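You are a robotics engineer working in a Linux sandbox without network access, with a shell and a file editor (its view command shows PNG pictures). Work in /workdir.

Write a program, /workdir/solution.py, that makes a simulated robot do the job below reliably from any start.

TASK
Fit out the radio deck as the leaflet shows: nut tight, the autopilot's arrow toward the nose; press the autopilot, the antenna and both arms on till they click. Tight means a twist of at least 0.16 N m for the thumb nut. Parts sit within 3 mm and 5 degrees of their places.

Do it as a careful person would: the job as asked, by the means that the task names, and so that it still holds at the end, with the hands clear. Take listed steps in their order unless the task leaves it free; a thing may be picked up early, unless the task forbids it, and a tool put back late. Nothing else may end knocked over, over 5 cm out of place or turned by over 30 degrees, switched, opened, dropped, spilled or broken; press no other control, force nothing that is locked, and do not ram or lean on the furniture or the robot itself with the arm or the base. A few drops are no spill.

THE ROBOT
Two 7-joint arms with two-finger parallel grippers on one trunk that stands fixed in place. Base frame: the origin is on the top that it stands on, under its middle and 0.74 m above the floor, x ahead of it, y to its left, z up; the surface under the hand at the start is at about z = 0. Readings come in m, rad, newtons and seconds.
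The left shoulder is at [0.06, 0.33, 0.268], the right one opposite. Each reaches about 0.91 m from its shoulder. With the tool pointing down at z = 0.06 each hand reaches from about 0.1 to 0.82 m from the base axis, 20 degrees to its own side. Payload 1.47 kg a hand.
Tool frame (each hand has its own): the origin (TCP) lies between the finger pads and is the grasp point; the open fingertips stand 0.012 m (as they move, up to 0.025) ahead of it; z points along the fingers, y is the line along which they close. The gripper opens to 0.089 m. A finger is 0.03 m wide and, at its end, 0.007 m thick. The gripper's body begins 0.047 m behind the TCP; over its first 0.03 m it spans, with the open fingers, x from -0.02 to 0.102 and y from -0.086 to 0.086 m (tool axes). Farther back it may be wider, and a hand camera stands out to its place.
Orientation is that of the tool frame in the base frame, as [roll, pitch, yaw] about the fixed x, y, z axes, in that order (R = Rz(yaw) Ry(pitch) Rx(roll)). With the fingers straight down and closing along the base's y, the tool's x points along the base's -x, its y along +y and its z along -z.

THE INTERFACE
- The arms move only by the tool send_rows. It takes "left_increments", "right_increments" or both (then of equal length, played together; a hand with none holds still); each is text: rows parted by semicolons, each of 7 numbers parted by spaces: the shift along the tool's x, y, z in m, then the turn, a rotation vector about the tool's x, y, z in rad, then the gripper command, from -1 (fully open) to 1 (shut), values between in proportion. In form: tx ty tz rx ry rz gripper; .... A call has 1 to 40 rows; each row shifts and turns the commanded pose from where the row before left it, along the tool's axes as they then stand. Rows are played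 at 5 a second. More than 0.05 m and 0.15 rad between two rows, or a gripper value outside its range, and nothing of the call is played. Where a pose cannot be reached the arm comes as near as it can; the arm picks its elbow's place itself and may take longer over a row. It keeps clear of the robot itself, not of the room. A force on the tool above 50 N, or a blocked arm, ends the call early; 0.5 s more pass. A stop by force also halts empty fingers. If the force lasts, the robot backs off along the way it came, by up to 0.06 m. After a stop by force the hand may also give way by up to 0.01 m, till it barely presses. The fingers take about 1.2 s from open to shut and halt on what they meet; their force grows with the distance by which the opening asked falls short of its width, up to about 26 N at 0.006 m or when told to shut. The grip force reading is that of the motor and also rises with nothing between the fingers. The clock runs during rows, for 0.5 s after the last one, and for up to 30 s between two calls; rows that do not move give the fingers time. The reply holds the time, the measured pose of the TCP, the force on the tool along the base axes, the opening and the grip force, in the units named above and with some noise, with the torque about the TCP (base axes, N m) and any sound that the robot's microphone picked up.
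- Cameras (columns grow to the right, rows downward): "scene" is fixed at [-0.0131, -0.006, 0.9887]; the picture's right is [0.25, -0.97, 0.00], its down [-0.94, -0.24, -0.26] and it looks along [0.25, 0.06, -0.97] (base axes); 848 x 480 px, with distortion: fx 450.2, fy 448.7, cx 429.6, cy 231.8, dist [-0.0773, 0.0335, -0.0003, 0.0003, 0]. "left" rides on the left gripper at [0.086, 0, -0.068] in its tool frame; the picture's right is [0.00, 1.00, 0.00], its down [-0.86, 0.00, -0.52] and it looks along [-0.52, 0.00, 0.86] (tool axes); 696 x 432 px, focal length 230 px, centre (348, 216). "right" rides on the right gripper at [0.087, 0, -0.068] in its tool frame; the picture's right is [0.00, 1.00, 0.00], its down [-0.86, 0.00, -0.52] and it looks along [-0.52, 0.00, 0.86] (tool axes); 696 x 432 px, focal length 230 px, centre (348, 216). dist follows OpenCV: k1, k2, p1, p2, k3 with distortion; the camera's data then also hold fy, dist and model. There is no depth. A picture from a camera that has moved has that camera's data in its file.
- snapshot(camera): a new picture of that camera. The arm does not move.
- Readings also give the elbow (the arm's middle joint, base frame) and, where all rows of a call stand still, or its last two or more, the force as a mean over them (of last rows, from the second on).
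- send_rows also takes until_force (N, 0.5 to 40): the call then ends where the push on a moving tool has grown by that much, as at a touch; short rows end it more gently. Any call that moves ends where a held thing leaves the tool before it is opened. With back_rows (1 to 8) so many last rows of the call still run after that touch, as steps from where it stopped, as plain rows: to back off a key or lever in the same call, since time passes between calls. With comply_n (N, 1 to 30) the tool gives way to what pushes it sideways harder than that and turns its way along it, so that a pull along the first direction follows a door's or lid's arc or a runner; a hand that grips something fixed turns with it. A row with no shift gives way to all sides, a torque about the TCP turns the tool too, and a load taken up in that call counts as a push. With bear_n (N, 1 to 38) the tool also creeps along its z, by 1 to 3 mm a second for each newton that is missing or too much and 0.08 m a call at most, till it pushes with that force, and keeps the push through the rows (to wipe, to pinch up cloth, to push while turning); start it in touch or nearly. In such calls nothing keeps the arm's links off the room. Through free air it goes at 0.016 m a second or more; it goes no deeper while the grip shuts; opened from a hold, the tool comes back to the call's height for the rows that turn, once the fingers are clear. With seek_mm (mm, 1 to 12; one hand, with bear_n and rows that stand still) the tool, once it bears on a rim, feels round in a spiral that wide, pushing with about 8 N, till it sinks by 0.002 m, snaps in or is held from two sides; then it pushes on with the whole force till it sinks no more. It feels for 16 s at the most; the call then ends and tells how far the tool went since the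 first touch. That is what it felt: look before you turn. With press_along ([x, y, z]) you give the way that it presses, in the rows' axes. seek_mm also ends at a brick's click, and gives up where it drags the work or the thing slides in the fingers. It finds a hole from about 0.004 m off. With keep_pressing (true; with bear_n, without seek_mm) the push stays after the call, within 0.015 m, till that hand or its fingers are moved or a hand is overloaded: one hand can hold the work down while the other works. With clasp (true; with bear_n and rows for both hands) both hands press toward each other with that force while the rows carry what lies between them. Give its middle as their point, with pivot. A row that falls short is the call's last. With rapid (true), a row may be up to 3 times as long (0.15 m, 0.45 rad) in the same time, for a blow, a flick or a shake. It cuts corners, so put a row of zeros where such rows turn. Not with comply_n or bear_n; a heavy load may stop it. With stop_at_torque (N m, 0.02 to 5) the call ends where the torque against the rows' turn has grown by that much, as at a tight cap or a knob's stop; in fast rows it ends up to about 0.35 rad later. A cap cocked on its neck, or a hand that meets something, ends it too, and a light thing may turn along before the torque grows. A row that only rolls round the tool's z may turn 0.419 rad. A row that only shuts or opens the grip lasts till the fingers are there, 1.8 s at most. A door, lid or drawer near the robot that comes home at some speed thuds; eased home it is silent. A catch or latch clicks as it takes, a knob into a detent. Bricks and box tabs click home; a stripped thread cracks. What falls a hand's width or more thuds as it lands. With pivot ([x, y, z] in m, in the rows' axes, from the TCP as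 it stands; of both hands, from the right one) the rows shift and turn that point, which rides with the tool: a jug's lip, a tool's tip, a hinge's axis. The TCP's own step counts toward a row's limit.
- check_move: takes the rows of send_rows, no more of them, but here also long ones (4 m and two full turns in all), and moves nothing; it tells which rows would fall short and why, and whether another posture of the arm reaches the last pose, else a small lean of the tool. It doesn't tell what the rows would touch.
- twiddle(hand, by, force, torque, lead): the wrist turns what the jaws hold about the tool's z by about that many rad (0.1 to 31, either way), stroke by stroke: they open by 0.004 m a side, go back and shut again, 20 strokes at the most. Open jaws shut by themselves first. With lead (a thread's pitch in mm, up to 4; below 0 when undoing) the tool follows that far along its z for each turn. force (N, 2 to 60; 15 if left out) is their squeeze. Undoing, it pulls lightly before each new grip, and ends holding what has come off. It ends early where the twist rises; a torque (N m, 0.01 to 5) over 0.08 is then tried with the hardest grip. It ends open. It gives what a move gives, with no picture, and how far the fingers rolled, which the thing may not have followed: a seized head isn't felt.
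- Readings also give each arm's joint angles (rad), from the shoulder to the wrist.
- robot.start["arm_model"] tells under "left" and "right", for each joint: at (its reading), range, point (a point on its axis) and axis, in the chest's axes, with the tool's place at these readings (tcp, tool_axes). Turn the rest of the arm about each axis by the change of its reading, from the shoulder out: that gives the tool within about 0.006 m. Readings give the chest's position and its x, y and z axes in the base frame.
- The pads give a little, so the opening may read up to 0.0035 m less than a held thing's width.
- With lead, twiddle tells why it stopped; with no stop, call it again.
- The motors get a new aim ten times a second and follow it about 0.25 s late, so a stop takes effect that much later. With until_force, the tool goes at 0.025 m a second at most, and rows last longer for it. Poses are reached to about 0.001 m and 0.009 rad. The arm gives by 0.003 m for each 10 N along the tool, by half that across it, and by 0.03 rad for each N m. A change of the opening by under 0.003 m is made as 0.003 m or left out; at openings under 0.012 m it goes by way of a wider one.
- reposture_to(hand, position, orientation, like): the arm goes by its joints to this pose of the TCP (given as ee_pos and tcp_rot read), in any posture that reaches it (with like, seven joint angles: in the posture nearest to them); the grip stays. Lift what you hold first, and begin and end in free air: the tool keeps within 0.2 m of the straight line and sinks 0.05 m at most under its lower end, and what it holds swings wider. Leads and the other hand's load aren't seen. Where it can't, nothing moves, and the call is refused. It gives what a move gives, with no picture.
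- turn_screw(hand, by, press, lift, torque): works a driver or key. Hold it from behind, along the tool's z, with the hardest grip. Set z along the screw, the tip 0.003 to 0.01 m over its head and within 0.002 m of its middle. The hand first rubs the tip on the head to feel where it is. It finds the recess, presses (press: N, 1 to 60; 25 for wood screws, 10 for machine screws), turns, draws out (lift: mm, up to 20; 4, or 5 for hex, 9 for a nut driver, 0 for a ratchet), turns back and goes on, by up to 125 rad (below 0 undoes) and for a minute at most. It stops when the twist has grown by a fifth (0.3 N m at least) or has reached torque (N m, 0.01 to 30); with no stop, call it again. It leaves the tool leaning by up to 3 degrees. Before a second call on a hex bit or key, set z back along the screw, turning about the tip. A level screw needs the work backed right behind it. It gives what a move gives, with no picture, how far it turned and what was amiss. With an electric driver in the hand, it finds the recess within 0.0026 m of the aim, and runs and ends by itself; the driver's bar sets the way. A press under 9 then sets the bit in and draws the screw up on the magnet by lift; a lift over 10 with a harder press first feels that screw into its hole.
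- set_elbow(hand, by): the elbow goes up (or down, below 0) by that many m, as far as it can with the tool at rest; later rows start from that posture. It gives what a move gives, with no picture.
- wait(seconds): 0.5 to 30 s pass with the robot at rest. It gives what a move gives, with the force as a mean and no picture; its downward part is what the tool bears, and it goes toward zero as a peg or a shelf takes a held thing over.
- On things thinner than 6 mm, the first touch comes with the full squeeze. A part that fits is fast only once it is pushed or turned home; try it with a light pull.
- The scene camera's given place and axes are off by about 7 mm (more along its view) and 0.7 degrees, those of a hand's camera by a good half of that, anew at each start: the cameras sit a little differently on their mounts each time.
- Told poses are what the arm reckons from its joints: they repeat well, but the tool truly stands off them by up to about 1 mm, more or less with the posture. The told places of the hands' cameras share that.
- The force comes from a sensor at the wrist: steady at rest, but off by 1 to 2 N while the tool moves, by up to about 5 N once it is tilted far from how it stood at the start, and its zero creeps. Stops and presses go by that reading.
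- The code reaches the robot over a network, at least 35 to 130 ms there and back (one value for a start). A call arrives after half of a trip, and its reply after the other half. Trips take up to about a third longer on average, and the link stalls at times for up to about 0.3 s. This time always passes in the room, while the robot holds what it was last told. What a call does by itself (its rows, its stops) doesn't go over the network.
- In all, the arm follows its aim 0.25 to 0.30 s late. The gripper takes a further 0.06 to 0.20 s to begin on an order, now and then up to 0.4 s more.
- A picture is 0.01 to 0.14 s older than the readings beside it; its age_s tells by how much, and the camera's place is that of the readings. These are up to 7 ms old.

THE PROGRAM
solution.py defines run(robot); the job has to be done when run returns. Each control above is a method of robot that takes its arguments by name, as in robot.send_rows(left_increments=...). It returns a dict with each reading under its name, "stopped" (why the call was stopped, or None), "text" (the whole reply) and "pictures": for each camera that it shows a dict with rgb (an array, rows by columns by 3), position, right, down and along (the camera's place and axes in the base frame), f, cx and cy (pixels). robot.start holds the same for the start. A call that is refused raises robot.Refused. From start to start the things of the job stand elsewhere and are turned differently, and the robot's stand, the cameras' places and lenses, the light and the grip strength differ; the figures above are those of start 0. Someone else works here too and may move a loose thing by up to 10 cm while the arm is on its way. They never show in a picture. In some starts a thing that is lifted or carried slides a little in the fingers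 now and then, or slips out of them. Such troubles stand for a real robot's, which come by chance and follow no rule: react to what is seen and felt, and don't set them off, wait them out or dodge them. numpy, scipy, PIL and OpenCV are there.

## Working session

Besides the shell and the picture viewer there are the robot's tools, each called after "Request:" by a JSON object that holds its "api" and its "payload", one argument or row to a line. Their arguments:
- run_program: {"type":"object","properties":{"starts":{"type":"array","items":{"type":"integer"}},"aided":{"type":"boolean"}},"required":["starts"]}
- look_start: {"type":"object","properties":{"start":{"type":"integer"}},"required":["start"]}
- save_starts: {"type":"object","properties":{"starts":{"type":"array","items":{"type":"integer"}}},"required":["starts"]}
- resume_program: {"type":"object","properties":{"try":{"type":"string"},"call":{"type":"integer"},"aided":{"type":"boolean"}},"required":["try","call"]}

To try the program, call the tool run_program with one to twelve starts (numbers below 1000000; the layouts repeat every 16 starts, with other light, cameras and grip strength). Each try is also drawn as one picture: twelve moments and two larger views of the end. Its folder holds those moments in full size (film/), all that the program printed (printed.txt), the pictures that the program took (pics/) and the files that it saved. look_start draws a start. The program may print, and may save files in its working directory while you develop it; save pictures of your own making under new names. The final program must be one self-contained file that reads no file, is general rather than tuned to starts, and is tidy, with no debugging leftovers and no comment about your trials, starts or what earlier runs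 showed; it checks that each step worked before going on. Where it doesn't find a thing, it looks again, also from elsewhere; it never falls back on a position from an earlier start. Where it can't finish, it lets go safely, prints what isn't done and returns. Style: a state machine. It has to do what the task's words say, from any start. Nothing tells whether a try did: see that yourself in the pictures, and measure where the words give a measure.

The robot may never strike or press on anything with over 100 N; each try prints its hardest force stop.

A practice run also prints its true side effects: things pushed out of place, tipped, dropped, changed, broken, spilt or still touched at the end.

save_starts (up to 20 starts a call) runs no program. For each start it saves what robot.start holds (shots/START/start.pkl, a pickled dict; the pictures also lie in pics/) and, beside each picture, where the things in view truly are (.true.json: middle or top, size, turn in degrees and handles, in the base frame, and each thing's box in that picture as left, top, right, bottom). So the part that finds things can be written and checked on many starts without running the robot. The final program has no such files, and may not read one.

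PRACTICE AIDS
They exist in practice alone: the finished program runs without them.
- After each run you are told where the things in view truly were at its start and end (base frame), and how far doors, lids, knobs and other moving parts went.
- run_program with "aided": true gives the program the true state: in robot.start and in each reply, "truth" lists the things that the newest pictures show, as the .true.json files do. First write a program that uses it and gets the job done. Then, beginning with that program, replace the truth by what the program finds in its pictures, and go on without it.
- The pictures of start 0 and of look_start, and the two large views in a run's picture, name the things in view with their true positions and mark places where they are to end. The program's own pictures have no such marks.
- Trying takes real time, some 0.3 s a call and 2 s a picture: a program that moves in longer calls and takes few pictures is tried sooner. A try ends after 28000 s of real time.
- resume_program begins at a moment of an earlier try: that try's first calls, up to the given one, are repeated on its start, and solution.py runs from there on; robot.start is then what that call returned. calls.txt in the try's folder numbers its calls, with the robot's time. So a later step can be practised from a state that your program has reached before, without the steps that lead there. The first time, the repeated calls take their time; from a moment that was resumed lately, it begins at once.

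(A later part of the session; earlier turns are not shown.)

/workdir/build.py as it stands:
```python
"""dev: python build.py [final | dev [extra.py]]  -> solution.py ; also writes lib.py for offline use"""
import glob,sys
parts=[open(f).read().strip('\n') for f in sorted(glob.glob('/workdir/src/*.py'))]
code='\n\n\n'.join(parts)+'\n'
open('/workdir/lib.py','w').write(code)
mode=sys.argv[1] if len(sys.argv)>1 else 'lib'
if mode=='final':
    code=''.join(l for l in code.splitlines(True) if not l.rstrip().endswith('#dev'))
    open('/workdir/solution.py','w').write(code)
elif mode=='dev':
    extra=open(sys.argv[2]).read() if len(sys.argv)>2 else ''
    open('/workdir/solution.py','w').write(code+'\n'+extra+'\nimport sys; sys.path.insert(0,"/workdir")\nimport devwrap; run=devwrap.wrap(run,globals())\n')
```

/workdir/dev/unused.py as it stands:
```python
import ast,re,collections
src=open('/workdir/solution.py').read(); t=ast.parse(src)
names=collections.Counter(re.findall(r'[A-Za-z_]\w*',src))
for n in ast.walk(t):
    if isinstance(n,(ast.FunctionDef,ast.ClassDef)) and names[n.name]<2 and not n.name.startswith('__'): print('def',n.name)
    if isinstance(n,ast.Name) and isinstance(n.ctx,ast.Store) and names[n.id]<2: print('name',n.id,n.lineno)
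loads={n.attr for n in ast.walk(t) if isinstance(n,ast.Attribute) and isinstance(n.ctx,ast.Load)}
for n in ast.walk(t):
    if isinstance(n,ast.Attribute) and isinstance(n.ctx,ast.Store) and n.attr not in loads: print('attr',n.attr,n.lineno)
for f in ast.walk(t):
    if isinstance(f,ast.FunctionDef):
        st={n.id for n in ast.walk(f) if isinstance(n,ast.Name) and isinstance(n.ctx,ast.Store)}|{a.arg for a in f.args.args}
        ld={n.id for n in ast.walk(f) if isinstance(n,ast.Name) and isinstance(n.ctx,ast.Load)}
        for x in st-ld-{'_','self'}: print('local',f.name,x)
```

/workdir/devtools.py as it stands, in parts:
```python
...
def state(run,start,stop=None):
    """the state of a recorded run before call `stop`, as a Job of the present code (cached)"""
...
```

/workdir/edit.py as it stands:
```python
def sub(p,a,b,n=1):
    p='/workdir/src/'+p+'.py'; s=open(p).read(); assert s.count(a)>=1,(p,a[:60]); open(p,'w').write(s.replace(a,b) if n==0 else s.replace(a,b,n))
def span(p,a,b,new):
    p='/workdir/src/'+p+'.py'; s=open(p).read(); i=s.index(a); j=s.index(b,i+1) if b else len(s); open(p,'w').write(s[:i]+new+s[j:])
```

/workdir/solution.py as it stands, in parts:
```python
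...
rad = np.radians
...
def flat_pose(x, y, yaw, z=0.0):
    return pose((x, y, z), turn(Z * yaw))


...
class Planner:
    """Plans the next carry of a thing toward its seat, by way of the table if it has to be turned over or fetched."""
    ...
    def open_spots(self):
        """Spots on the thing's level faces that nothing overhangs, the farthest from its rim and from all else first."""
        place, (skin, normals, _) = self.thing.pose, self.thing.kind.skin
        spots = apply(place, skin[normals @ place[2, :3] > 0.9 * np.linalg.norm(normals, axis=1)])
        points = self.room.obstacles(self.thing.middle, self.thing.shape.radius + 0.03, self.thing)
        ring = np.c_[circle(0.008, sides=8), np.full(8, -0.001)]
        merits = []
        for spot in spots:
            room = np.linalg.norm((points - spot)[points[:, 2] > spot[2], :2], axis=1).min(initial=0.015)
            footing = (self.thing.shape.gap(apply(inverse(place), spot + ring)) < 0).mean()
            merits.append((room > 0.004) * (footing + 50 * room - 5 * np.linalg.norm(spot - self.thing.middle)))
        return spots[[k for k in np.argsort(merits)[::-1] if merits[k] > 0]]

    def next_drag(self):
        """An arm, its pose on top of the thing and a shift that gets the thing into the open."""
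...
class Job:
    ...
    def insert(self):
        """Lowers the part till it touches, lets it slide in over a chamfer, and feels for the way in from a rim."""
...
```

```bash
cd /workdir && cat > /tmp/e.py <<'E'
from edit import *
sub('i_plan',"            room = np.linalg.norm((points - spot)","            clearance = np.linalg.norm((points - spot)")
sub('i_plan',"(room > 0.004) * (footing + 50 * room -","(clearance > 0.004) * (footing + 50 * clearance -")
E
./py /tmp/e.py; ./py build.py final; ./py dev/unused.py; grep -nE 'note\(|[^a-z_]mm\(|#dev|devwrap|diff\(|tell\(|open\(|truth' solution.py; awk 'length>130' solution.py | wc -l; wc -l solution.py; cat > /tmp/t.py <<'E'
import sys; sys.path.insert(0,'/workdir')
from devtools import *
j=state(32,55,202); th=j.thing; th.pose=flat_pose(.3098,.2101,rad(126)); th.near=None
print(Planner(j.room,j.arms,th,j.step).next_drag()[2])
E
./py /tmp/t.py; cp solution.py bak/solution_final_035.py; cp -r src bak/src_k; md5sum solution.py
```

```text
0
2081 solution.py
[-0.04 -0.    0.  ]
692debf671cb840931ce84c4c118e63f  solution.py
```

Request:
{"api": "run_program", "payload": {
  "starts": [70,71,72,73,74,75,76,77,78,79],
  "aided": false
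}}

```text
start 70: the program ran to its end; ended at 817 s after 394 calls; force stops 0; side effects: none; picture: runs/035_start70/film.png
truly, at the start (base frame, m): tail servo middle [0.182, -0.084, 0.022], turned 99.0 degrees; tail servo middle [0.374, -0.107, 0.022], turned 160.0 degrees; clamp bar middle [0.158, 0.271, 0.007], turned 91.0 degrees; battery pack middle [0.064, 0.227, 0.01], turned -128.0 degrees; servo arm middle [0.159, 0.143, 0.019], turned -127.0 degrees; servo arm middle [0.094, 0.056, 0.019], turned -127.0 degrees; thumb nut middle [0.226, 0.258, 0.01], turned 76.0 degrees; autopilot middle [0.26, 0.336, 0.009], turned 135.0 degrees; satellite antenna middle [0.339, 0.283, 0.021], turned 174.0 degrees; radio deck leaflet middle [0.562, 0.115, 0.133], turned -92.0 degrees; receiver box middle [0.337, 0.51, 0.009], turned 0.0 degrees; antenna holder middle [0.402, 0.335, 0.01], turned -90.0 degrees; blue mailer right lid wing middle [0.342, 0.62, 0.002], turned to 0.0 degrees (shut 90.0, open 0.0); mailer leaflet middle [0.585, 0.725, 0.133], turned -90.0 degrees; peg strip middle [0.126, 0.1, 0.01], turned -127.0 degrees; blue mailer right back ear middle [0.253, 0.61, 0.002], turned to 0.0 degrees (shut 90.0, open 0.0)
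truly, at the end (base frame, m): tail servo middle [0.312, 0.068, 0.03], turned 0.0 degrees; tail servo middle [0.312, 0.012, 0.03], turned 0.0 degrees; clamp bar middle [0.304, 0.039, 0.044], turned 90.0 degrees; battery pack middle [0.311, 0.185, 0.044], turned -90.0 degrees; servo arm middle [0.322, 0.068, 0.051], turned 0.0 degrees; servo arm middle [0.322, 0.012, 0.051], turned 180.0 degrees; thumb nut middle [0.303, 0.04, 0.061], turned -168.0 degrees; autopilot middle [0.312, 0.124, 0.045], turned -90.0 degrees; satellite antenna middle [0.312, 0.242, 0.066], turned -34.0 degrees; peg strip middle [0.126, 0.1, 0.01], turned -127.0 degrees; radio deck leaflet middle [0.562, 0.115, 0.133], turned -92.0 degrees; blue lead plug middle [0.319, -0.436, 0.005], turned -90.0 degrees; blue lead plug middle [0.319, -0.388, 0.005], turned -90.0 degrees; blue signal lead middle [0.226, -0.412, 0.003]; wiring chart middle [0.578, -0.47, 0.133], turned -90.0 degrees; receiver box middle [0.337, 0.51, 0.009], turned 0.0 degrees
truly, parts that move: blue mailer right lid wing turns from 90 (shut) to 0 (open) degrees: 0 at the start, 0 to 0 on the way, 0 at the end; blue mailer right back ear turns from 90 (shut) to 0 (open) degrees: 0 at the start, 0 to 0 on the way, 0 at the end; blue mailer tuck flap turns from 90 (shut) to 0 (open) degrees: -0 at the start, -0 to -0 on the way, -0 at the end; blue mailer right inner wall turns from 90 (shut) to 0 (open) degrees: 0 at the start, 0 to 0 on the way, 0 at the end; blue mailer right wall top turns from 90 (shut) to 0 (open) degrees: 0 at the start, 0 to 0 on the way, 0 at the end; blue mailer right outer wall turns from 90 (shut) to 0 (open) degrees: -0 at the start, -0 to -0 on the way, -0 at the end; blue mailer right front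 ear turns from 90 (shut) to 0 (open) degrees: -0 at the start, -0 to -0 on the way, -0 at the end; blue mailer lid turns from 90 (shut) to 0 (open) degrees: -0 at the start, -0 to -0 on the way, -0 at the end
rear servo: the servo slipped out of the fingers
rear servo: the servo slipped out of the fingers
rear servo: the servo slipped out of the fingers
The radio deck is fitted out.

start 71: the program ran to its end; ended at 581 s after 259 calls; force stops 0; side effects: none; picture: runs/035_start71/film.png
truly, at the start (base frame, m): tail servo middle [0.452, 0.211, 0.022], turned 60.0 degrees; tail servo middle [0.458, 0.088, 0.022], turned -61.0 degrees; clamp bar middle [0.104, 0.104, 0.007], turned -168.0 degrees; battery pack middle [0.295, 0.419, 0.01], turned -43.0 degrees; servo arm middle [0.246, 0.131, 0.019], turned -75.0 degrees; servo arm middle [0.275, 0.027, 0.019], turned -75.0 degrees; thumb nut middle [0.235, 0.323, 0.01], turned -167.0 degrees; autopilot middle [0.254, 0.216, 0.009], turned 37.0 degrees; satellite antenna middle [0.122, 0.211, 0.021], turned -169.0 degrees; receiver box middle [0.387, 0.56, 0.009], turned 0.0 degrees; antenna holder middle [0.452, 0.385, 0.01], turned -90.0 degrees; radio deck leaflet middle [0.601, 0.145, 0.133], turned -89.0 degrees; blue mailer right lid wing middle [0.392, 0.67, 0.002], turned to 0.0 degrees (shut 90.0, open 0.0); blue mailer right back ear middle [0.304, 0.66, 0.002], turned to 0.0 degrees (shut 90.0, open 0.0); peg strip middle [0.26, 0.079, 0.01], turned -75.0 degrees; blue mailer right inner wall middle [0.217, 0.581, 0.002], turned to 0.0 degrees (shut 90.0, open 0.0)
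truly, at the end (base frame, m): tail servo middle [0.362, 0.118, 0.03], turned 0.0 degrees; tail servo middle [0.362, 0.062, 0.03], turned 0.0 degrees; clamp bar middle [0.353, 0.09, 0.044], turned -91.0 degrees; battery pack middle [0.362, 0.234, 0.044], turned -90.0 degrees; servo arm middle [0.372, 0.062, 0.051], turned -3.0 degrees; servo arm middle [0.372, 0.118, 0.051], turned -180.0 degrees; thumb nut middle [0.353, 0.09, 0.061], turned 104.0 degrees; autopilot middle [0.362, 0.174, 0.045], turned -90.0 degrees; satellite antenna middle [0.362, 0.292, 0.066], turned -60.0 degrees; peg strip middle [0.26, 0.079, 0.01], turned -75.0 degrees; radio deck leaflet middle [0.601, 0.145, 0.133], turned -89.0 degrees; antenna holder middle [0.452, 0.385, 0.01], turned -90.0 degrees; blue lead plug middle [0.369, -0.386, 0.005], turned -90.0 degrees; blue signal lead middle [0.275, -0.362, 0.003]; blue lead plug middle [0.369, -0.338, 0.005], turned -90.0 degrees; receiver box middle [0.387, 0.56, 0.009], turned 0.0 degrees
truly, parts that move: blue mailer right lid wing turns from 90 (shut) to 0 (open) degrees: 0 at the start, 0 to 0 on the way, 0 at the end; blue mailer right back ear turns from 90 (shut) to 0 (open) degrees: 0 at the start, 0 to 0 on the way, 0 at the end; blue mailer right inner wall turns from 90 (shut) to 0 (open) degrees: 0 at the start, 0 to 0 on the way, 0 at the end; blue mailer right wall top turns from 90 (shut) to 0 (open) degrees: 0 at the start, 0 to 0 on the way, 0 at the end; blue mailer right outer wall turns from 90 (shut) to 0 (open) degrees: -0 at the start, -0 to -0 on the way, -0 at the end; blue mailer back wall turns from 90 (shut) to 0 (open) degrees: -0 at the start, -0 to -0 on the way, -0 at the end; blue mailer lid turns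 from 90 (shut) to 0 (open) degrees: -0 at the start, -0 to -0 on the way, -0 at the end
rear servo arm: the servo arm slipped out of the fingers
The radio deck is fitted out.

start 72: the program ran to its end; ended at 563 s after 240 calls; force stops 0; side effects: none; picture: runs/035_start72/film.png
truly, at the start (base frame, m): tail servo middle [0.39, 0.024, 0.022], turned -10.0 degrees; tail servo middle [0.46, 0.189, 0.022], turned -81.0 degrees; clamp bar middle [0.107, 0.211, 0.007], turned 139.0 degrees; servo arm middle [0.243, 0.223, 0.019], turned -96.0 degrees; servo arm middle [0.232, 0.115, 0.019], turned -96.0 degrees; thumb nut middle [0.274, 0.18, 0.01], turned -136.0 degrees; autopilot middle [0.29, 0.343, 0.009], turned 48.0 degrees; satellite antenna middle [0.372, 0.504, 0.021], turned 71.0 degrees; antenna holder middle [0.452, 0.485, 0.01], turned -90.0 degrees; receiver box middle [0.387, 0.66, 0.009], turned 0.0 degrees; peg strip middle [0.238, 0.169, 0.01], turned -96.0 degrees; yellow lead plug middle [0.369, -0.122, 0.005], turned -90.0 degrees; yellow lead plug middle [0.369, -0.17, 0.005], turned -90.0 degrees; blue mailer right inner wall middle [0.217, 0.681, 0.002], turned to 0.0 degrees (shut 90.0, open 0.0); yellow signal lead middle [0.275, -0.146, 0.003]; radio deck leaflet middle [0.618, 0.289, 0.133], turned -94.0 degrees
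truly, at the end (base frame, m): tail servo middle [0.362, 0.218, 0.03], turned 0.0 degrees; tail servo middle [0.362, 0.162, 0.03], turned 0.0 degrees; clamp bar middle [0.353, 0.19, 0.044], turned 90.0 degrees; battery pack middle [0.362, 0.334, 0.044], turned 90.0 degrees; servo arm middle [0.372, 0.162, 0.051], turned 180.0 degrees; servo arm middle [0.372, 0.218, 0.051], turned -180.0 degrees; thumb nut middle [0.353, 0.19, 0.061], turned -25.0 degrees; autopilot middle [0.362, 0.274, 0.045], turned -90.0 degrees; satellite antenna middle [0.362, 0.392, 0.066], turned 31.0 degrees; peg strip middle [0.238, 0.169, 0.01], turned -96.0 degrees; radio deck leaflet middle [0.618, 0.289, 0.133], turned -94.0 degrees; blue lead plug middle [0.369, -0.286, 0.005], turned -90.0 degrees; blue signal lead middle [0.275, -0.262, 0.003]; blue lead plug middle [0.369, -0.238, 0.005], turned -90.0 degrees; receiver box middle [0.387, 0.66, 0.009], turned 0.0 degrees; yellow lead plug middle [0.369, -0.122, 0.005], turned -90.0 degrees
truly, parts that move: blue mailer right inner wall turns from 90 (shut) to 0 (open) degrees: 0 at the start, 0 to 0 on the way, 0 at the end; blue mailer right wall top turns from 90 (shut) to 0 (open) degrees: 0 at the start, 0 to 0 on the way, 0 at the end; blue mailer right back ear turns from 90 (shut) to 0 (open) degrees: 0 at the start, 0 to 0 on the way, 0 at the end; blue mailer right lid wing turns from 90 (shut) to 0 (open) degrees: 0 at the start, 0 to 0 on the way, 0 at the end; blue mailer right outer wall turns from 90 (shut) to 0 (open) degrees: -0 at the start, -0 to -0 on the way, -0 at the end; blue mailer right front ear turns from 90 (shut) to 0 (open) degrees: -0 at the start, -0 to -0 on the way, -0 at the end
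thumb nut: the hand met something on its way down
The radio deck is fitted out.

start 73: the program ran to its end; ended at 588 s after 268 calls; force stops 0; side effects: none; picture: runs/035_start73/film.png
truly, at the start (base frame, m): tail servo middle [0.233, 0.478, 0.022], turned -48.0 degrees; tail servo middle [0.409, 0.056, 0.022], turned -107.0 degrees; clamp bar middle [0.197, 0.536, 0.007], turned 166.0 degrees; battery pack middle [0.367, 0.434, 0.01], turned 98.0 degrees; servo arm middle [0.232, 0.282, 0.019], turned -129.0 degrees; servo arm middle [0.164, 0.197, 0.019], turned -129.0 degrees; thumb nut middle [0.162, 0.487, 0.01], turned 67.0 degrees; autopilot middle [0.374, 0.529, 0.009], turned 46.0 degrees; satellite antenna middle [0.472, 0.201, 0.021], turned 79.0 degrees; radio deck leaflet middle [0.622, 0.219, 0.133], turned -90.0 degrees; yellow lead plug middle [0.369, -0.122, 0.005], turned -90.0 degrees; yellow lead plug middle [0.369, -0.17, 0.005], turned -90.0 degrees; blue mailer right front ear middle [0.13, 0.76, 0.002], turned to -0.0 degrees (shut 90.0, open 0.0); yellow signal lead middle [0.275, -0.146, 0.003]; peg strip middle [0.198, 0.239, 0.01], turned -129.0 degrees; blue mailer right wall top middle [0.217, 0.715, 0.002], turned to 0.0 degrees (shut 90.0, open 0.0)
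truly, at the end (base frame, m): tail servo middle [0.362, 0.218, 0.03], turned 0.0 degrees; tail servo middle [0.362, 0.162, 0.03], turned 0.0 degrees; clamp bar middle [0.352, 0.189, 0.044], turned 89.0 degrees; battery pack middle [0.362, 0.334, 0.044], turned 90.0 degrees; servo arm middle [0.372, 0.218, 0.051], turned 180.0 degrees; servo arm middle [0.372, 0.162, 0.051], turned 180.0 degrees; thumb nut middle [0.353, 0.19, 0.061], turned -86.0 degrees; autopilot middle [0.362, 0.274, 0.045], turned -90.0 degrees; satellite antenna middle [0.362, 0.392, 0.066], turned 38.0 degrees; peg strip middle [0.197, 0.24, 0.01], turned -128.0 degrees; radio deck leaflet middle [0.622, 0.219, 0.133], turned -90.0 degrees; antenna holder middle [0.452, 0.485, 0.01], turned -90.0 degrees; blue lead plug middle [0.369, -0.286, 0.005], turned -90.0 degrees; blue signal lead middle [0.275, -0.262, 0.003]; blue lead plug middle [0.369, -0.238, 0.005], turned -90.0 degrees; receiver box middle [0.387, 0.66, 0.009], turned 0.0 degrees
truly, parts that move: blue mailer right front ear turns from 90 (shut) to 0 (open) degrees: -0 at the start, -0 to -0 on the way, -0 at the end; blue mailer right wall top turns from 90 (shut) to 0 (open) degrees: 0 at the start, 0 to 0 on the way, 0 at the end; blue mailer right outer wall turns from 90 (shut) to 0 (open) degrees: -0 at the start, -0 to -0 on the way, -0 at the end; blue mailer right inner wall turns from 90 (shut) to 0 (open) degrees: 0 at the start, 0 to 0 on the way, 0 at the end; blue mailer front wall turns from 90 (shut) to 0 (open) degrees: 0 at the start, 0 to 0 on the way, 0 at the end; blue mailer right lid wing turns from 90 (shut) to 0 (open) degrees: 0 at the start, 0 to 0 on the way, 0 at the end; blue mailer right back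 ear turns from 90 (shut) to 0 (open) degrees: 0 at the start, 0 to 0 on the way, 0 at the end
The radio deck is fitted out.

start 74: the program ran to its end; ended at 542 s after 233 calls; force stops 0; side effects: none; picture: runs/035_start74/film.png
truly, at the start (base frame, m): tail servo middle [0.477, 0.115, 0.022], turned -149.0 degrees; tail servo middle [0.437, 0.196, 0.022], turned -136.0 degrees; clamp bar middle [0.304, 0.064, 0.007], turned -134.0 degrees; battery pack middle [0.202, 0.363, 0.01], turned -71.0 degrees; servo arm middle [0.196, 0.2, 0.019], turned -80.0 degrees; servo arm middle [0.215, 0.094, 0.019], turned -80.0 degrees; thumb nut middle [0.478, 0.412, 0.01], turned 124.0 degrees; satellite antenna middle [0.445, 0.315, 0.029], turned 179.0 degrees; yellow lead plug middle [0.369, -0.122, 0.005], turned -90.0 degrees; yellow lead plug middle [0.369, -0.17, 0.005], turned -90.0 degrees; antenna holder middle [0.452, 0.485, 0.01], turned -90.0 degrees; yellow signal lead middle [0.275, -0.146, 0.003]; peg strip middle [0.205, 0.147, 0.01], turned -80.0 degrees; radio deck leaflet middle [0.631, 0.242, 0.133], turned -90.0 degrees; blue lead plug middle [0.369, -0.238, 0.005], turned -90.0 degrees; receiver box middle [0.387, 0.66, 0.009], turned 0.0 degrees
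truly, at the end (base frame, m): tail servo middle [0.362, 0.218, 0.03], turned 0.0 degrees; tail servo middle [0.362, 0.162, 0.03], turned 0.0 degrees; clamp bar middle [0.353, 0.19, 0.044], turned -90.0 degrees; battery pack middle [0.362, 0.334, 0.044], turned -90.0 degrees; servo arm middle [0.372, 0.162, 0.051], turned 0.0 degrees; servo arm middle [0.372, 0.218, 0.051], turned -180.0 degrees; thumb nut middle [0.353, 0.19, 0.061], turned -15.0 degrees; autopilot middle [0.362, 0.274, 0.045], turned -90.0 degrees; satellite antenna middle [0.362, 0.392, 0.066], turned -173.0 degrees; peg strip middle [0.205, 0.147, 0.01], turned -80.0 degrees; radio deck leaflet middle [0.631, 0.242, 0.133], turned -90.0 degrees; blue lead plug middle [0.369, -0.286, 0.005], turned -90.0 degrees; blue signal lead middle [0.275, -0.262, 0.003]; blue lead plug middle [0.369, -0.238, 0.005], turned -90.0 degrees; receiver box middle [0.387, 0.66, 0.009], turned 0.0 degrees; yellow lead plug middle [0.369, -0.122, 0.005], turned -90.0 degrees
truly, parts that move: blue mailer right inner wall turns from 90 (shut) to 0 (open) degrees: 0 at the start, 0 to 0 on the way, 0 at the end; blue mailer right back ear turns from 90 (shut) to 0 (open) degrees: 0 at the start, 0 to 0 on the way, 0 at the end; blue mailer right wall top turns from 90 (shut) to 0 (open) degrees: 0 at the start, 0 to 0 on the way, 0 at the end; blue mailer right outer wall turns from 90 (shut) to 0 (open) degrees: -0 at the start, -0 to -0 on the way, -0 at the end; blue mailer right lid wing turns from 90 (shut) to 0 (open) degrees: 0 at the start, 0 to 0 on the way, 0 at the end; blue mailer right front ear turns from 90 (shut) to 0 (open) degrees: -0 at the start, -0 to -0 on the way, -0 at the end; blue mailer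 front wall turns from 90 (shut) to 0 (open) degrees: 0 at the start, 0 to 0 on the way, 0 at the end
The radio deck is fitted out.

start 75: the program ran to its end; ended at 646 s after 295 calls; force stops 0; side effects: none; picture: runs/035_start75/film.png
truly, at the start (base frame, m): tail servo middle [0.187, 0.14, 0.022], turned -143.0 degrees; tail servo middle [0.434, 0.316, 0.022], turned -146.0 degrees; clamp bar middle [0.233, 0.449, 0.007], turned 65.0 degrees; battery pack middle [0.214, 0.602, 0.01], turned 9.0 degrees; servo arm middle [0.237, 0.368, 0.019], turned -91.0 degrees; servo arm middle [0.234, 0.26, 0.019], turned -91.0 degrees; thumb nut middle [0.171, 0.296, 0.01], turned 12.0 degrees; autopilot middle [0.363, 0.54, 0.009], turned -90.0 degrees; satellite antenna middle [0.158, 0.508, 0.021], turned 46.0 degrees; yellow lead plug middle [0.369, -0.022, 0.005], turned -90.0 degrees; yellow lead plug middle [0.369, -0.07, 0.005], turned -90.0 degrees; yellow signal lead middle [0.275, -0.046, 0.003]; blue lead plug middle [0.369, -0.138, 0.005], turned -90.0 degrees; blue lead plug middle [0.369, -0.186, 0.005], turned -90.0 degrees; blue signal lead middle [0.275, -0.162, 0.003]; blue mailer right front ear middle [0.13, 0.86, 0.002], turned to -0.0 degrees (shut 90.0, open 0.0)
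truly, at the end (base frame, m): tail servo middle [0.362, 0.318, 0.03], turned 0.0 degrees; tail servo middle [0.362, 0.262, 0.03], turned 0.0 degrees; clamp bar middle [0.353, 0.29, 0.044], turned -90.0 degrees; battery pack middle [0.361, 0.434, 0.044], turned -90.0 degrees; servo arm middle [0.372, 0.262, 0.051], turned -179.0 degrees; servo arm middle [0.372, 0.318, 0.051], turned 1.0 degrees; thumb nut middle [0.353, 0.29, 0.061], turned 108.0 degrees; autopilot middle [0.362, 0.374, 0.045], turned -90.0 degrees; satellite antenna middle [0.362, 0.492, 0.066], turned 34.0 degrees; peg strip middle [0.236, 0.314, 0.01], turned -91.0 degrees; radio deck leaflet middle [0.618, 0.321, 0.133], turned -88.0 degrees; antenna holder middle [0.452, 0.585, 0.01], turned -90.0 degrees; receiver box middle [0.387, 0.76, 0.009], turned 0.0 degrees; blue lead plug middle [0.369, -0.186, 0.005], turned -90.0 degrees; blue signal lead middle [0.275, -0.162, 0.003]; yellow lead plug middle [0.369, -0.022, 0.005], turned -90.0 degrees
truly, parts that move: blue mailer right front ear turns from 90 (shut) to 0 (open) degrees: -0 at the start, -0 to -0 on the way, -0 at the end; blue mailer right inner wall turns from 90 (shut) to 0 (open) degrees: 0 at the start, 0 to 0 on the way, 0 at the end; blue mailer right wall top turns from 90 (shut) to 0 (open) degrees: 0 at the start, 0 to 0 on the way, 0 at the end; blue mailer right outer wall turns from 90 (shut) to 0 (open) degrees: -0 at the start, -0 to -0 on the way, -0 at the end; blue mailer front wall turns from 90 (shut) to 0 (open) degrees: 0 at the start, 0 to 0 on the way, 0 at the end; blue mailer right lid wing turns from 90 (shut) to 0 (open) degrees: 0 at the start, 0 to 0 on the way, 0 at the end; blue mailer right back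 ear turns from 90 (shut) to 0 (open) degrees: 0 at the start, 0 to 0 on the way, 0 at the end
The radio deck is fitted out.

start 76: the program ran to its end; ended at 518 s after 218 calls; force stops 0; side effects: none; picture: runs/035_start76/film.png
truly, at the start (base frame, m): tail servo middle [0.459, 0.218, 0.022], turned 121.0 degrees; tail servo middle [0.288, -0.136, 0.022], turned -46.0 degrees; clamp bar middle [0.114, 0.148, 0.007], turned -10.0 degrees; battery pack middle [0.199, 0.372, 0.01], turned 90.0 degrees; servo arm middle [0.209, 0.145, 0.019], turned -97.0 degrees; servo arm middle [0.196, 0.038, 0.019], turned -97.0 degrees; thumb nut middle [0.453, -0.025, 0.01], turned -105.0 degrees; autopilot middle [0.171, 0.267, 0.009], turned -164.0 degrees; satellite antenna middle [0.322, 0.372, 0.021], turned -87.0 degrees; receiver box middle [0.387, 0.56, 0.009], turned 0.0 degrees; radio deck leaflet middle [0.613, 0.212, 0.133], turned -85.0 degrees; antenna holder middle [0.452, 0.385, 0.01], turned -90.0 degrees; blue mailer right lid wing middle [0.392, 0.67, 0.002], turned to 0.0 degrees (shut 90.0, open 0.0); blue mailer right back ear middle [0.304, 0.66, 0.002], turned to 0.0 degrees (shut 90.0, open 0.0); blue mailer right inner wall middle [0.217, 0.581, 0.002], turned to 0.0 degrees (shut 90.0, open 0.0); blue mailer right wall top middle [0.217, 0.615, 0.002], turned to 0.0 degrees (shut 90.0, open 0.0)
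truly, at the end (base frame, m): tail servo middle [0.362, 0.062, 0.03], turned 0.0 degrees; tail servo middle [0.362, 0.118, 0.03], turned 0.0 degrees; clamp bar middle [0.354, 0.089, 0.044], turned -90.0 degrees; battery pack middle [0.362, 0.234, 0.044], turned 90.0 degrees; servo arm middle [0.372, 0.062, 0.051], turned -180.0 degrees; servo arm middle [0.372, 0.118, 0.051], turned -180.0 degrees; thumb nut middle [0.353, 0.09, 0.061], turned 43.0 degrees; autopilot middle [0.362, 0.174, 0.045], turned -90.0 degrees; satellite antenna middle [0.362, 0.292, 0.066], turned -30.0 degrees; peg strip middle [0.202, 0.091, 0.01], turned -97.0 degrees; radio deck leaflet middle [0.613, 0.212, 0.133], turned -85.0 degrees; blue lead plug middle [0.369, -0.386, 0.005], turned -90.0 degrees; blue signal lead middle [0.275, -0.362, 0.003]; blue lead plug middle [0.369, -0.338, 0.005], turned -90.0 degrees; yellow lead plug middle [0.369, -0.222, 0.005], turned -90.0 degrees; yellow lead plug middle [0.369, -0.27, 0.005], turned -90.0 degrees
truly, parts that move: blue mailer right lid wing turns from 90 (shut) to 0 (open) degrees: 0 at the start, 0 to 0 on the way, 0 at the end; blue mailer right back ear turns from 90 (shut) to 0 (open) degrees: 0 at the start, 0 to 0 on the way, 0 at the end; blue mailer right inner wall turns from 90 (shut) to 0 (open) degrees: 0 at the start, 0 to 0 on the way, 0 at the end; blue mailer right wall top turns from 90 (shut) to 0 (open) degrees: 0 at the start, 0 to 0 on the way, 0 at the end; blue mailer right outer wall turns from 90 (shut) to 0 (open) degrees: -0 at the start, -0 to -0 on the way, -0 at the end; blue mailer right front ear turns from 90 (shut) to 0 (open) degrees: -0 at the start, -0 to -0 on the way, -0 at the end
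The radio deck is fitted out.

start 77: the program ran to its end; ended at 664 s after 317 calls; force stops 0; side effects: none; picture: runs/035_start77/film.png
truly, at the start (base frame, m): tail servo middle [0.349, 0.19, 0.022], turned -99.0 degrees; tail servo middle [0.185, 0.284, 0.022], turned -7.0 degrees; clamp bar middle [0.149, 0.196, 0.007], turned -83.0 degrees; battery pack middle [0.212, 0.545, 0.01], turned -62.0 degrees; servo arm middle [0.17, 0.445, 0.019], turned -62.0 degrees; servo arm middle [0.22, 0.349, 0.019], turned -62.0 degrees; thumb nut middle [0.176, 0.214, 0.01], turned 154.0 degrees; autopilot middle [0.301, 0.639, 0.009], turned 176.0 degrees; satellite antenna middle [0.409, 0.424, 0.021], turned 30.0 degrees; yellow lead plug middle [0.319, 0.028, 0.005], turned -90.0 degrees; yellow lead plug middle [0.319, -0.02, 0.005], turned -90.0 degrees; blue mailer right inner wall middle [0.167, 0.831, 0.002], turned to 0.0 degrees (shut 90.0, open 0.0); blue lead plug middle [0.319, -0.088, 0.005], turned -90.0 degrees; yellow signal lead middle [0.225, 0.004, 0.003]; blue mailer right wall top middle [0.167, 0.865, 0.002], turned to 0.0 degrees (shut 90.0, open 0.0); blue mailer right front ear middle [0.08, 0.91, 0.002], turned to -0.0 degrees (shut 90.0, open 0.0)
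truly, at the end (base frame, m): tail servo middle [0.312, 0.312, 0.03], turned 0.0 degrees; tail servo middle [0.312, 0.368, 0.03], turned 0.0 degrees; clamp bar middle [0.303, 0.34, 0.044], turned 90.0 degrees; battery pack middle [0.312, 0.484, 0.044], turned -90.0 degrees; servo arm middle [0.322, 0.368, 0.051], turned -180.0 degrees; servo arm middle [0.322, 0.312, 0.051], turned 180.0 degrees; thumb nut middle [0.303, 0.34, 0.061], turned 136.0 degrees; autopilot middle [0.312, 0.424, 0.045], turned -90.0 degrees; satellite antenna middle [0.312, 0.542, 0.066], turned 56.0 degrees; peg strip middle [0.191, 0.395, 0.01], turned -66.0 degrees; radio deck leaflet middle [0.58, 0.475, 0.133], turned -91.0 degrees; antenna holder middle [0.402, 0.635, 0.01], turned -90.0 degrees; yellow lead plug middle [0.319, 0.028, 0.005], turned -90.0 degrees; blue lead plug middle [0.319, -0.136, 0.005], turned -90.0 degrees; wiring chart middle [0.578, -0.17, 0.133], turned -90.0 degrees
truly, parts that move: blue mailer right inner wall turns from 90 (shut) to 0 (open) degrees: 0 at the start, 0 to 0 on the way, 0 at the end; blue mailer right wall top turns from 90 (shut) to 0 (open) degrees: 0 at the start, 0 to 0 on the way, 0 at the end; blue mailer right front ear turns from 90 (shut) to 0 (open) degrees: -0 at the start, -0 to -0 on the way, -0 at the end; blue mailer right outer wall turns from 90 (shut) to 0 (open) degrees: -0 at the start, -0 to -0 on the way, -0 at the end; blue mailer right back ear turns from 90 (shut) to 0 (open) degrees: 0 at the start, 0 to 0 on the way, 0 at the end; blue mailer right lid wing turns from 90 (shut) to 0 (open) degrees: 0 at the start, 0 to 0 on the way, 0 at the end
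rear servo arm: the jaws did not shut on the part
The radio deck is fitted out.

start 78: the program ran to its end; ended at 1080 s after 525 calls; force stops 0; side effects: none; picture: runs/035_start78/film.png
truly, at the start (base frame, m): tail servo middle [0.475, -0.06, 0.022], turned 54.0 degrees; tail servo middle [0.303, -0.093, 0.022], turned 87.0 degrees; clamp bar middle [0.134, 0.1, 0.007], turned -33.0 degrees; battery pack middle [0.244, 0.351, 0.01], turned 109.0 degrees; servo arm middle [0.217, 0.089, 0.019], turned -66.0 degrees; servo arm middle [0.261, -0.009, 0.019], turned -66.0 degrees; thumb nut middle [0.393, 0.02, 0.01], turned 94.0 degrees; autopilot middle [0.168, 0.258, 0.009], turned 160.0 degrees; satellite antenna middle [0.45, 0.199, 0.021], turned 19.0 degrees; antenna holder middle [0.452, 0.385, 0.01], turned -90.0 degrees; radio deck leaflet middle [0.632, 0.153, 0.133], turned -89.0 degrees; receiver box middle [0.387, 0.56, 0.009], turned 0.0 degrees; yellow lead plug middle [0.369, -0.222, 0.005], turned -90.0 degrees; peg strip middle [0.239, 0.04, 0.01], turned -66.0 degrees; yellow lead plug middle [0.369, -0.27, 0.005], turned -90.0 degrees; yellow signal lead middle [0.275, -0.246, 0.003]
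truly, at the end (base frame, m): tail servo middle [0.362, 0.118, 0.03], turned 0.0 degrees; tail servo middle [0.362, 0.062, 0.03], turned 0.0 degrees; clamp bar middle [0.353, 0.089, 0.044], turned -90.0 degrees; battery pack middle [0.362, 0.234, 0.044], turned 90.0 degrees; servo arm middle [0.372, 0.062, 0.051], turned -1.0 degrees; servo arm middle [0.372, 0.118, 0.051], turned -180.0 degrees; thumb nut middle [0.353, 0.09, 0.061], turned 51.0 degrees; autopilot middle [0.362, 0.174, 0.045], turned -90.0 degrees; satellite antenna middle [0.362, 0.292, 0.066], turned 11.0 degrees; peg strip middle [0.239, 0.04, 0.01], turned -66.0 degrees; radio deck leaflet middle [0.632, 0.153, 0.133], turned -89.0 degrees; blue lead plug middle [0.369, -0.386, 0.005], turned -90.0 degrees; blue signal lead middle [0.275, -0.362, 0.003]; blue lead plug middle [0.369, -0.338, 0.005], turned -90.0 degrees; yellow lead plug middle [0.369, -0.222, 0.005], turned -90.0 degrees; yellow lead plug middle [0.369, -0.27, 0.005], turned -90.0 degrees
truly, parts that move: blue mailer right inner wall turns from 90 (shut) to 0 (open) degrees: 0 at the start, 0 to 0 on the way, 0 at the end; blue mailer right lid wing turns from 90 (shut) to 0 (open) degrees: 0 at the start, 0 to 0 on the way, 0 at the end; blue mailer right back ear turns from 90 (shut) to 0 (open) degrees: 0 at the start, 0 to 0 on the way, 0 at the end; blue mailer right wall top turns from 90 (shut) to 0 (open) degrees: 0 at the start, 0 to 0 on the way, 0 at the end; blue mailer right outer wall turns from 90 (shut) to 0 (open) degrees: -0 at the start, -0 to -0 on the way, -0 at the end
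rear servo arm: the servo arm slipped out of the fingers
The radio deck is fitted out.

start 79: the program ran to its end; ended at 550 s after 246 calls; force stops 0; side effects: none; picture: runs/035_start79/film.png
truly, at the start (base frame, m): tail servo middle [0.112, 0.035, 0.022], turned 129.0 degrees; tail servo middle [0.186, 0.123, 0.022], turned 86.0 degrees; clamp bar middle [0.262, 0.266, 0.007], turned -108.0 degrees; battery pack middle [0.469, 0.215, 0.01], turned 167.0 degrees; servo arm middle [0.252, 0.117, 0.019], turned -87.0 degrees; servo arm middle [0.259, 0.009, 0.019], turned -87.0 degrees; thumb nut middle [0.347, -0.163, 0.01], turned 64.0 degrees; autopilot middle [0.309, 0.353, 0.009], turned -110.0 degrees; satellite antenna middle [0.464, 0.307, 0.021], turned 45.0 degrees; antenna holder middle [0.452, 0.385, 0.01], turned -90.0 degrees; peg strip middle [0.256, 0.063, 0.01], turned -87.0 degrees; yellow lead plug middle [0.369, -0.222, 0.005], turned -90.0 degrees; radio deck leaflet middle [0.623, 0.233, 0.133], turned -92.0 degrees; receiver box middle [0.387, 0.56, 0.009], turned 0.0 degrees; yellow lead plug middle [0.369, -0.27, 0.005], turned -90.0 degrees; yellow signal lead middle [0.275, -0.246, 0.003]
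truly, at the end (base frame, m): tail servo middle [0.362, 0.118, 0.03], turned 0.0 degrees; tail servo middle [0.362, 0.062, 0.03], turned 0.0 degrees; clamp bar middle [0.354, 0.09, 0.044], turned 90.0 degrees; battery pack middle [0.362, 0.235, 0.044], turned -90.0 degrees; servo arm middle [0.372, 0.062, 0.051], turned 180.0 degrees; servo arm middle [0.372, 0.118, 0.051], turned 180.0 degrees; thumb nut middle [0.353, 0.09, 0.061], turned 13.0 degrees; autopilot middle [0.362, 0.174, 0.045], turned -90.0 degrees; satellite antenna middle [0.362, 0.292, 0.066], turned -41.0 degrees; peg strip middle [0.256, 0.063, 0.01], turned -87.0 degrees; radio deck leaflet middle [0.623, 0.233, 0.133], turned -92.0 degrees; blue lead plug middle [0.369, -0.386, 0.005], turned -90.0 degrees; blue signal lead middle [0.275, -0.362, 0.003]; blue lead plug middle [0.369, -0.338, 0.005], turned -90.0 degrees; receiver box middle [0.387, 0.56, 0.009], turned 0.0 degrees; yellow lead plug middle [0.369, -0.222, 0.005], turned -90.0 degrees
truly, parts that move: blue mailer right inner wall turns from 90 (shut) to 0 (open) degrees: 0 at the start, 0 to 0 on the way, 0 at the end; blue mailer right lid wing turns from 90 (shut) to 0 (open) degrees: 0 at the start, 0 to 0 on the way, 0 at the end; blue mailer right back ear turns from 90 (shut) to 0 (open) degrees: 0 at the start, 0 to 0 on the way, 0 at the end; blue mailer right wall top turns from 90 (shut) to 0 (open) degrees: 0 at the start, 0 to 0 on the way, 0 at the end; blue mailer right outer wall turns from 90 (shut) to 0 (open) degrees: -0 at the start, -0 to -0 on the way, -0 at the end
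The radio deck is fitted out.
```

```bash
cd /workdir && md5sum solution.py bak/solution_final_035.py && python3 -m py_compile solution.py && echo compiled && wc -l solution.py && grep -n -E "open\(|pickle|truth|np\.load|imread|imwrite" solution.py | head
```

```text
692debf671cb840931ce84c4c118e63f  solution.py
692debf671cb840931ce84c4c118e63f  bak/solution_final_035.py
compiled
2081 solution.py
```

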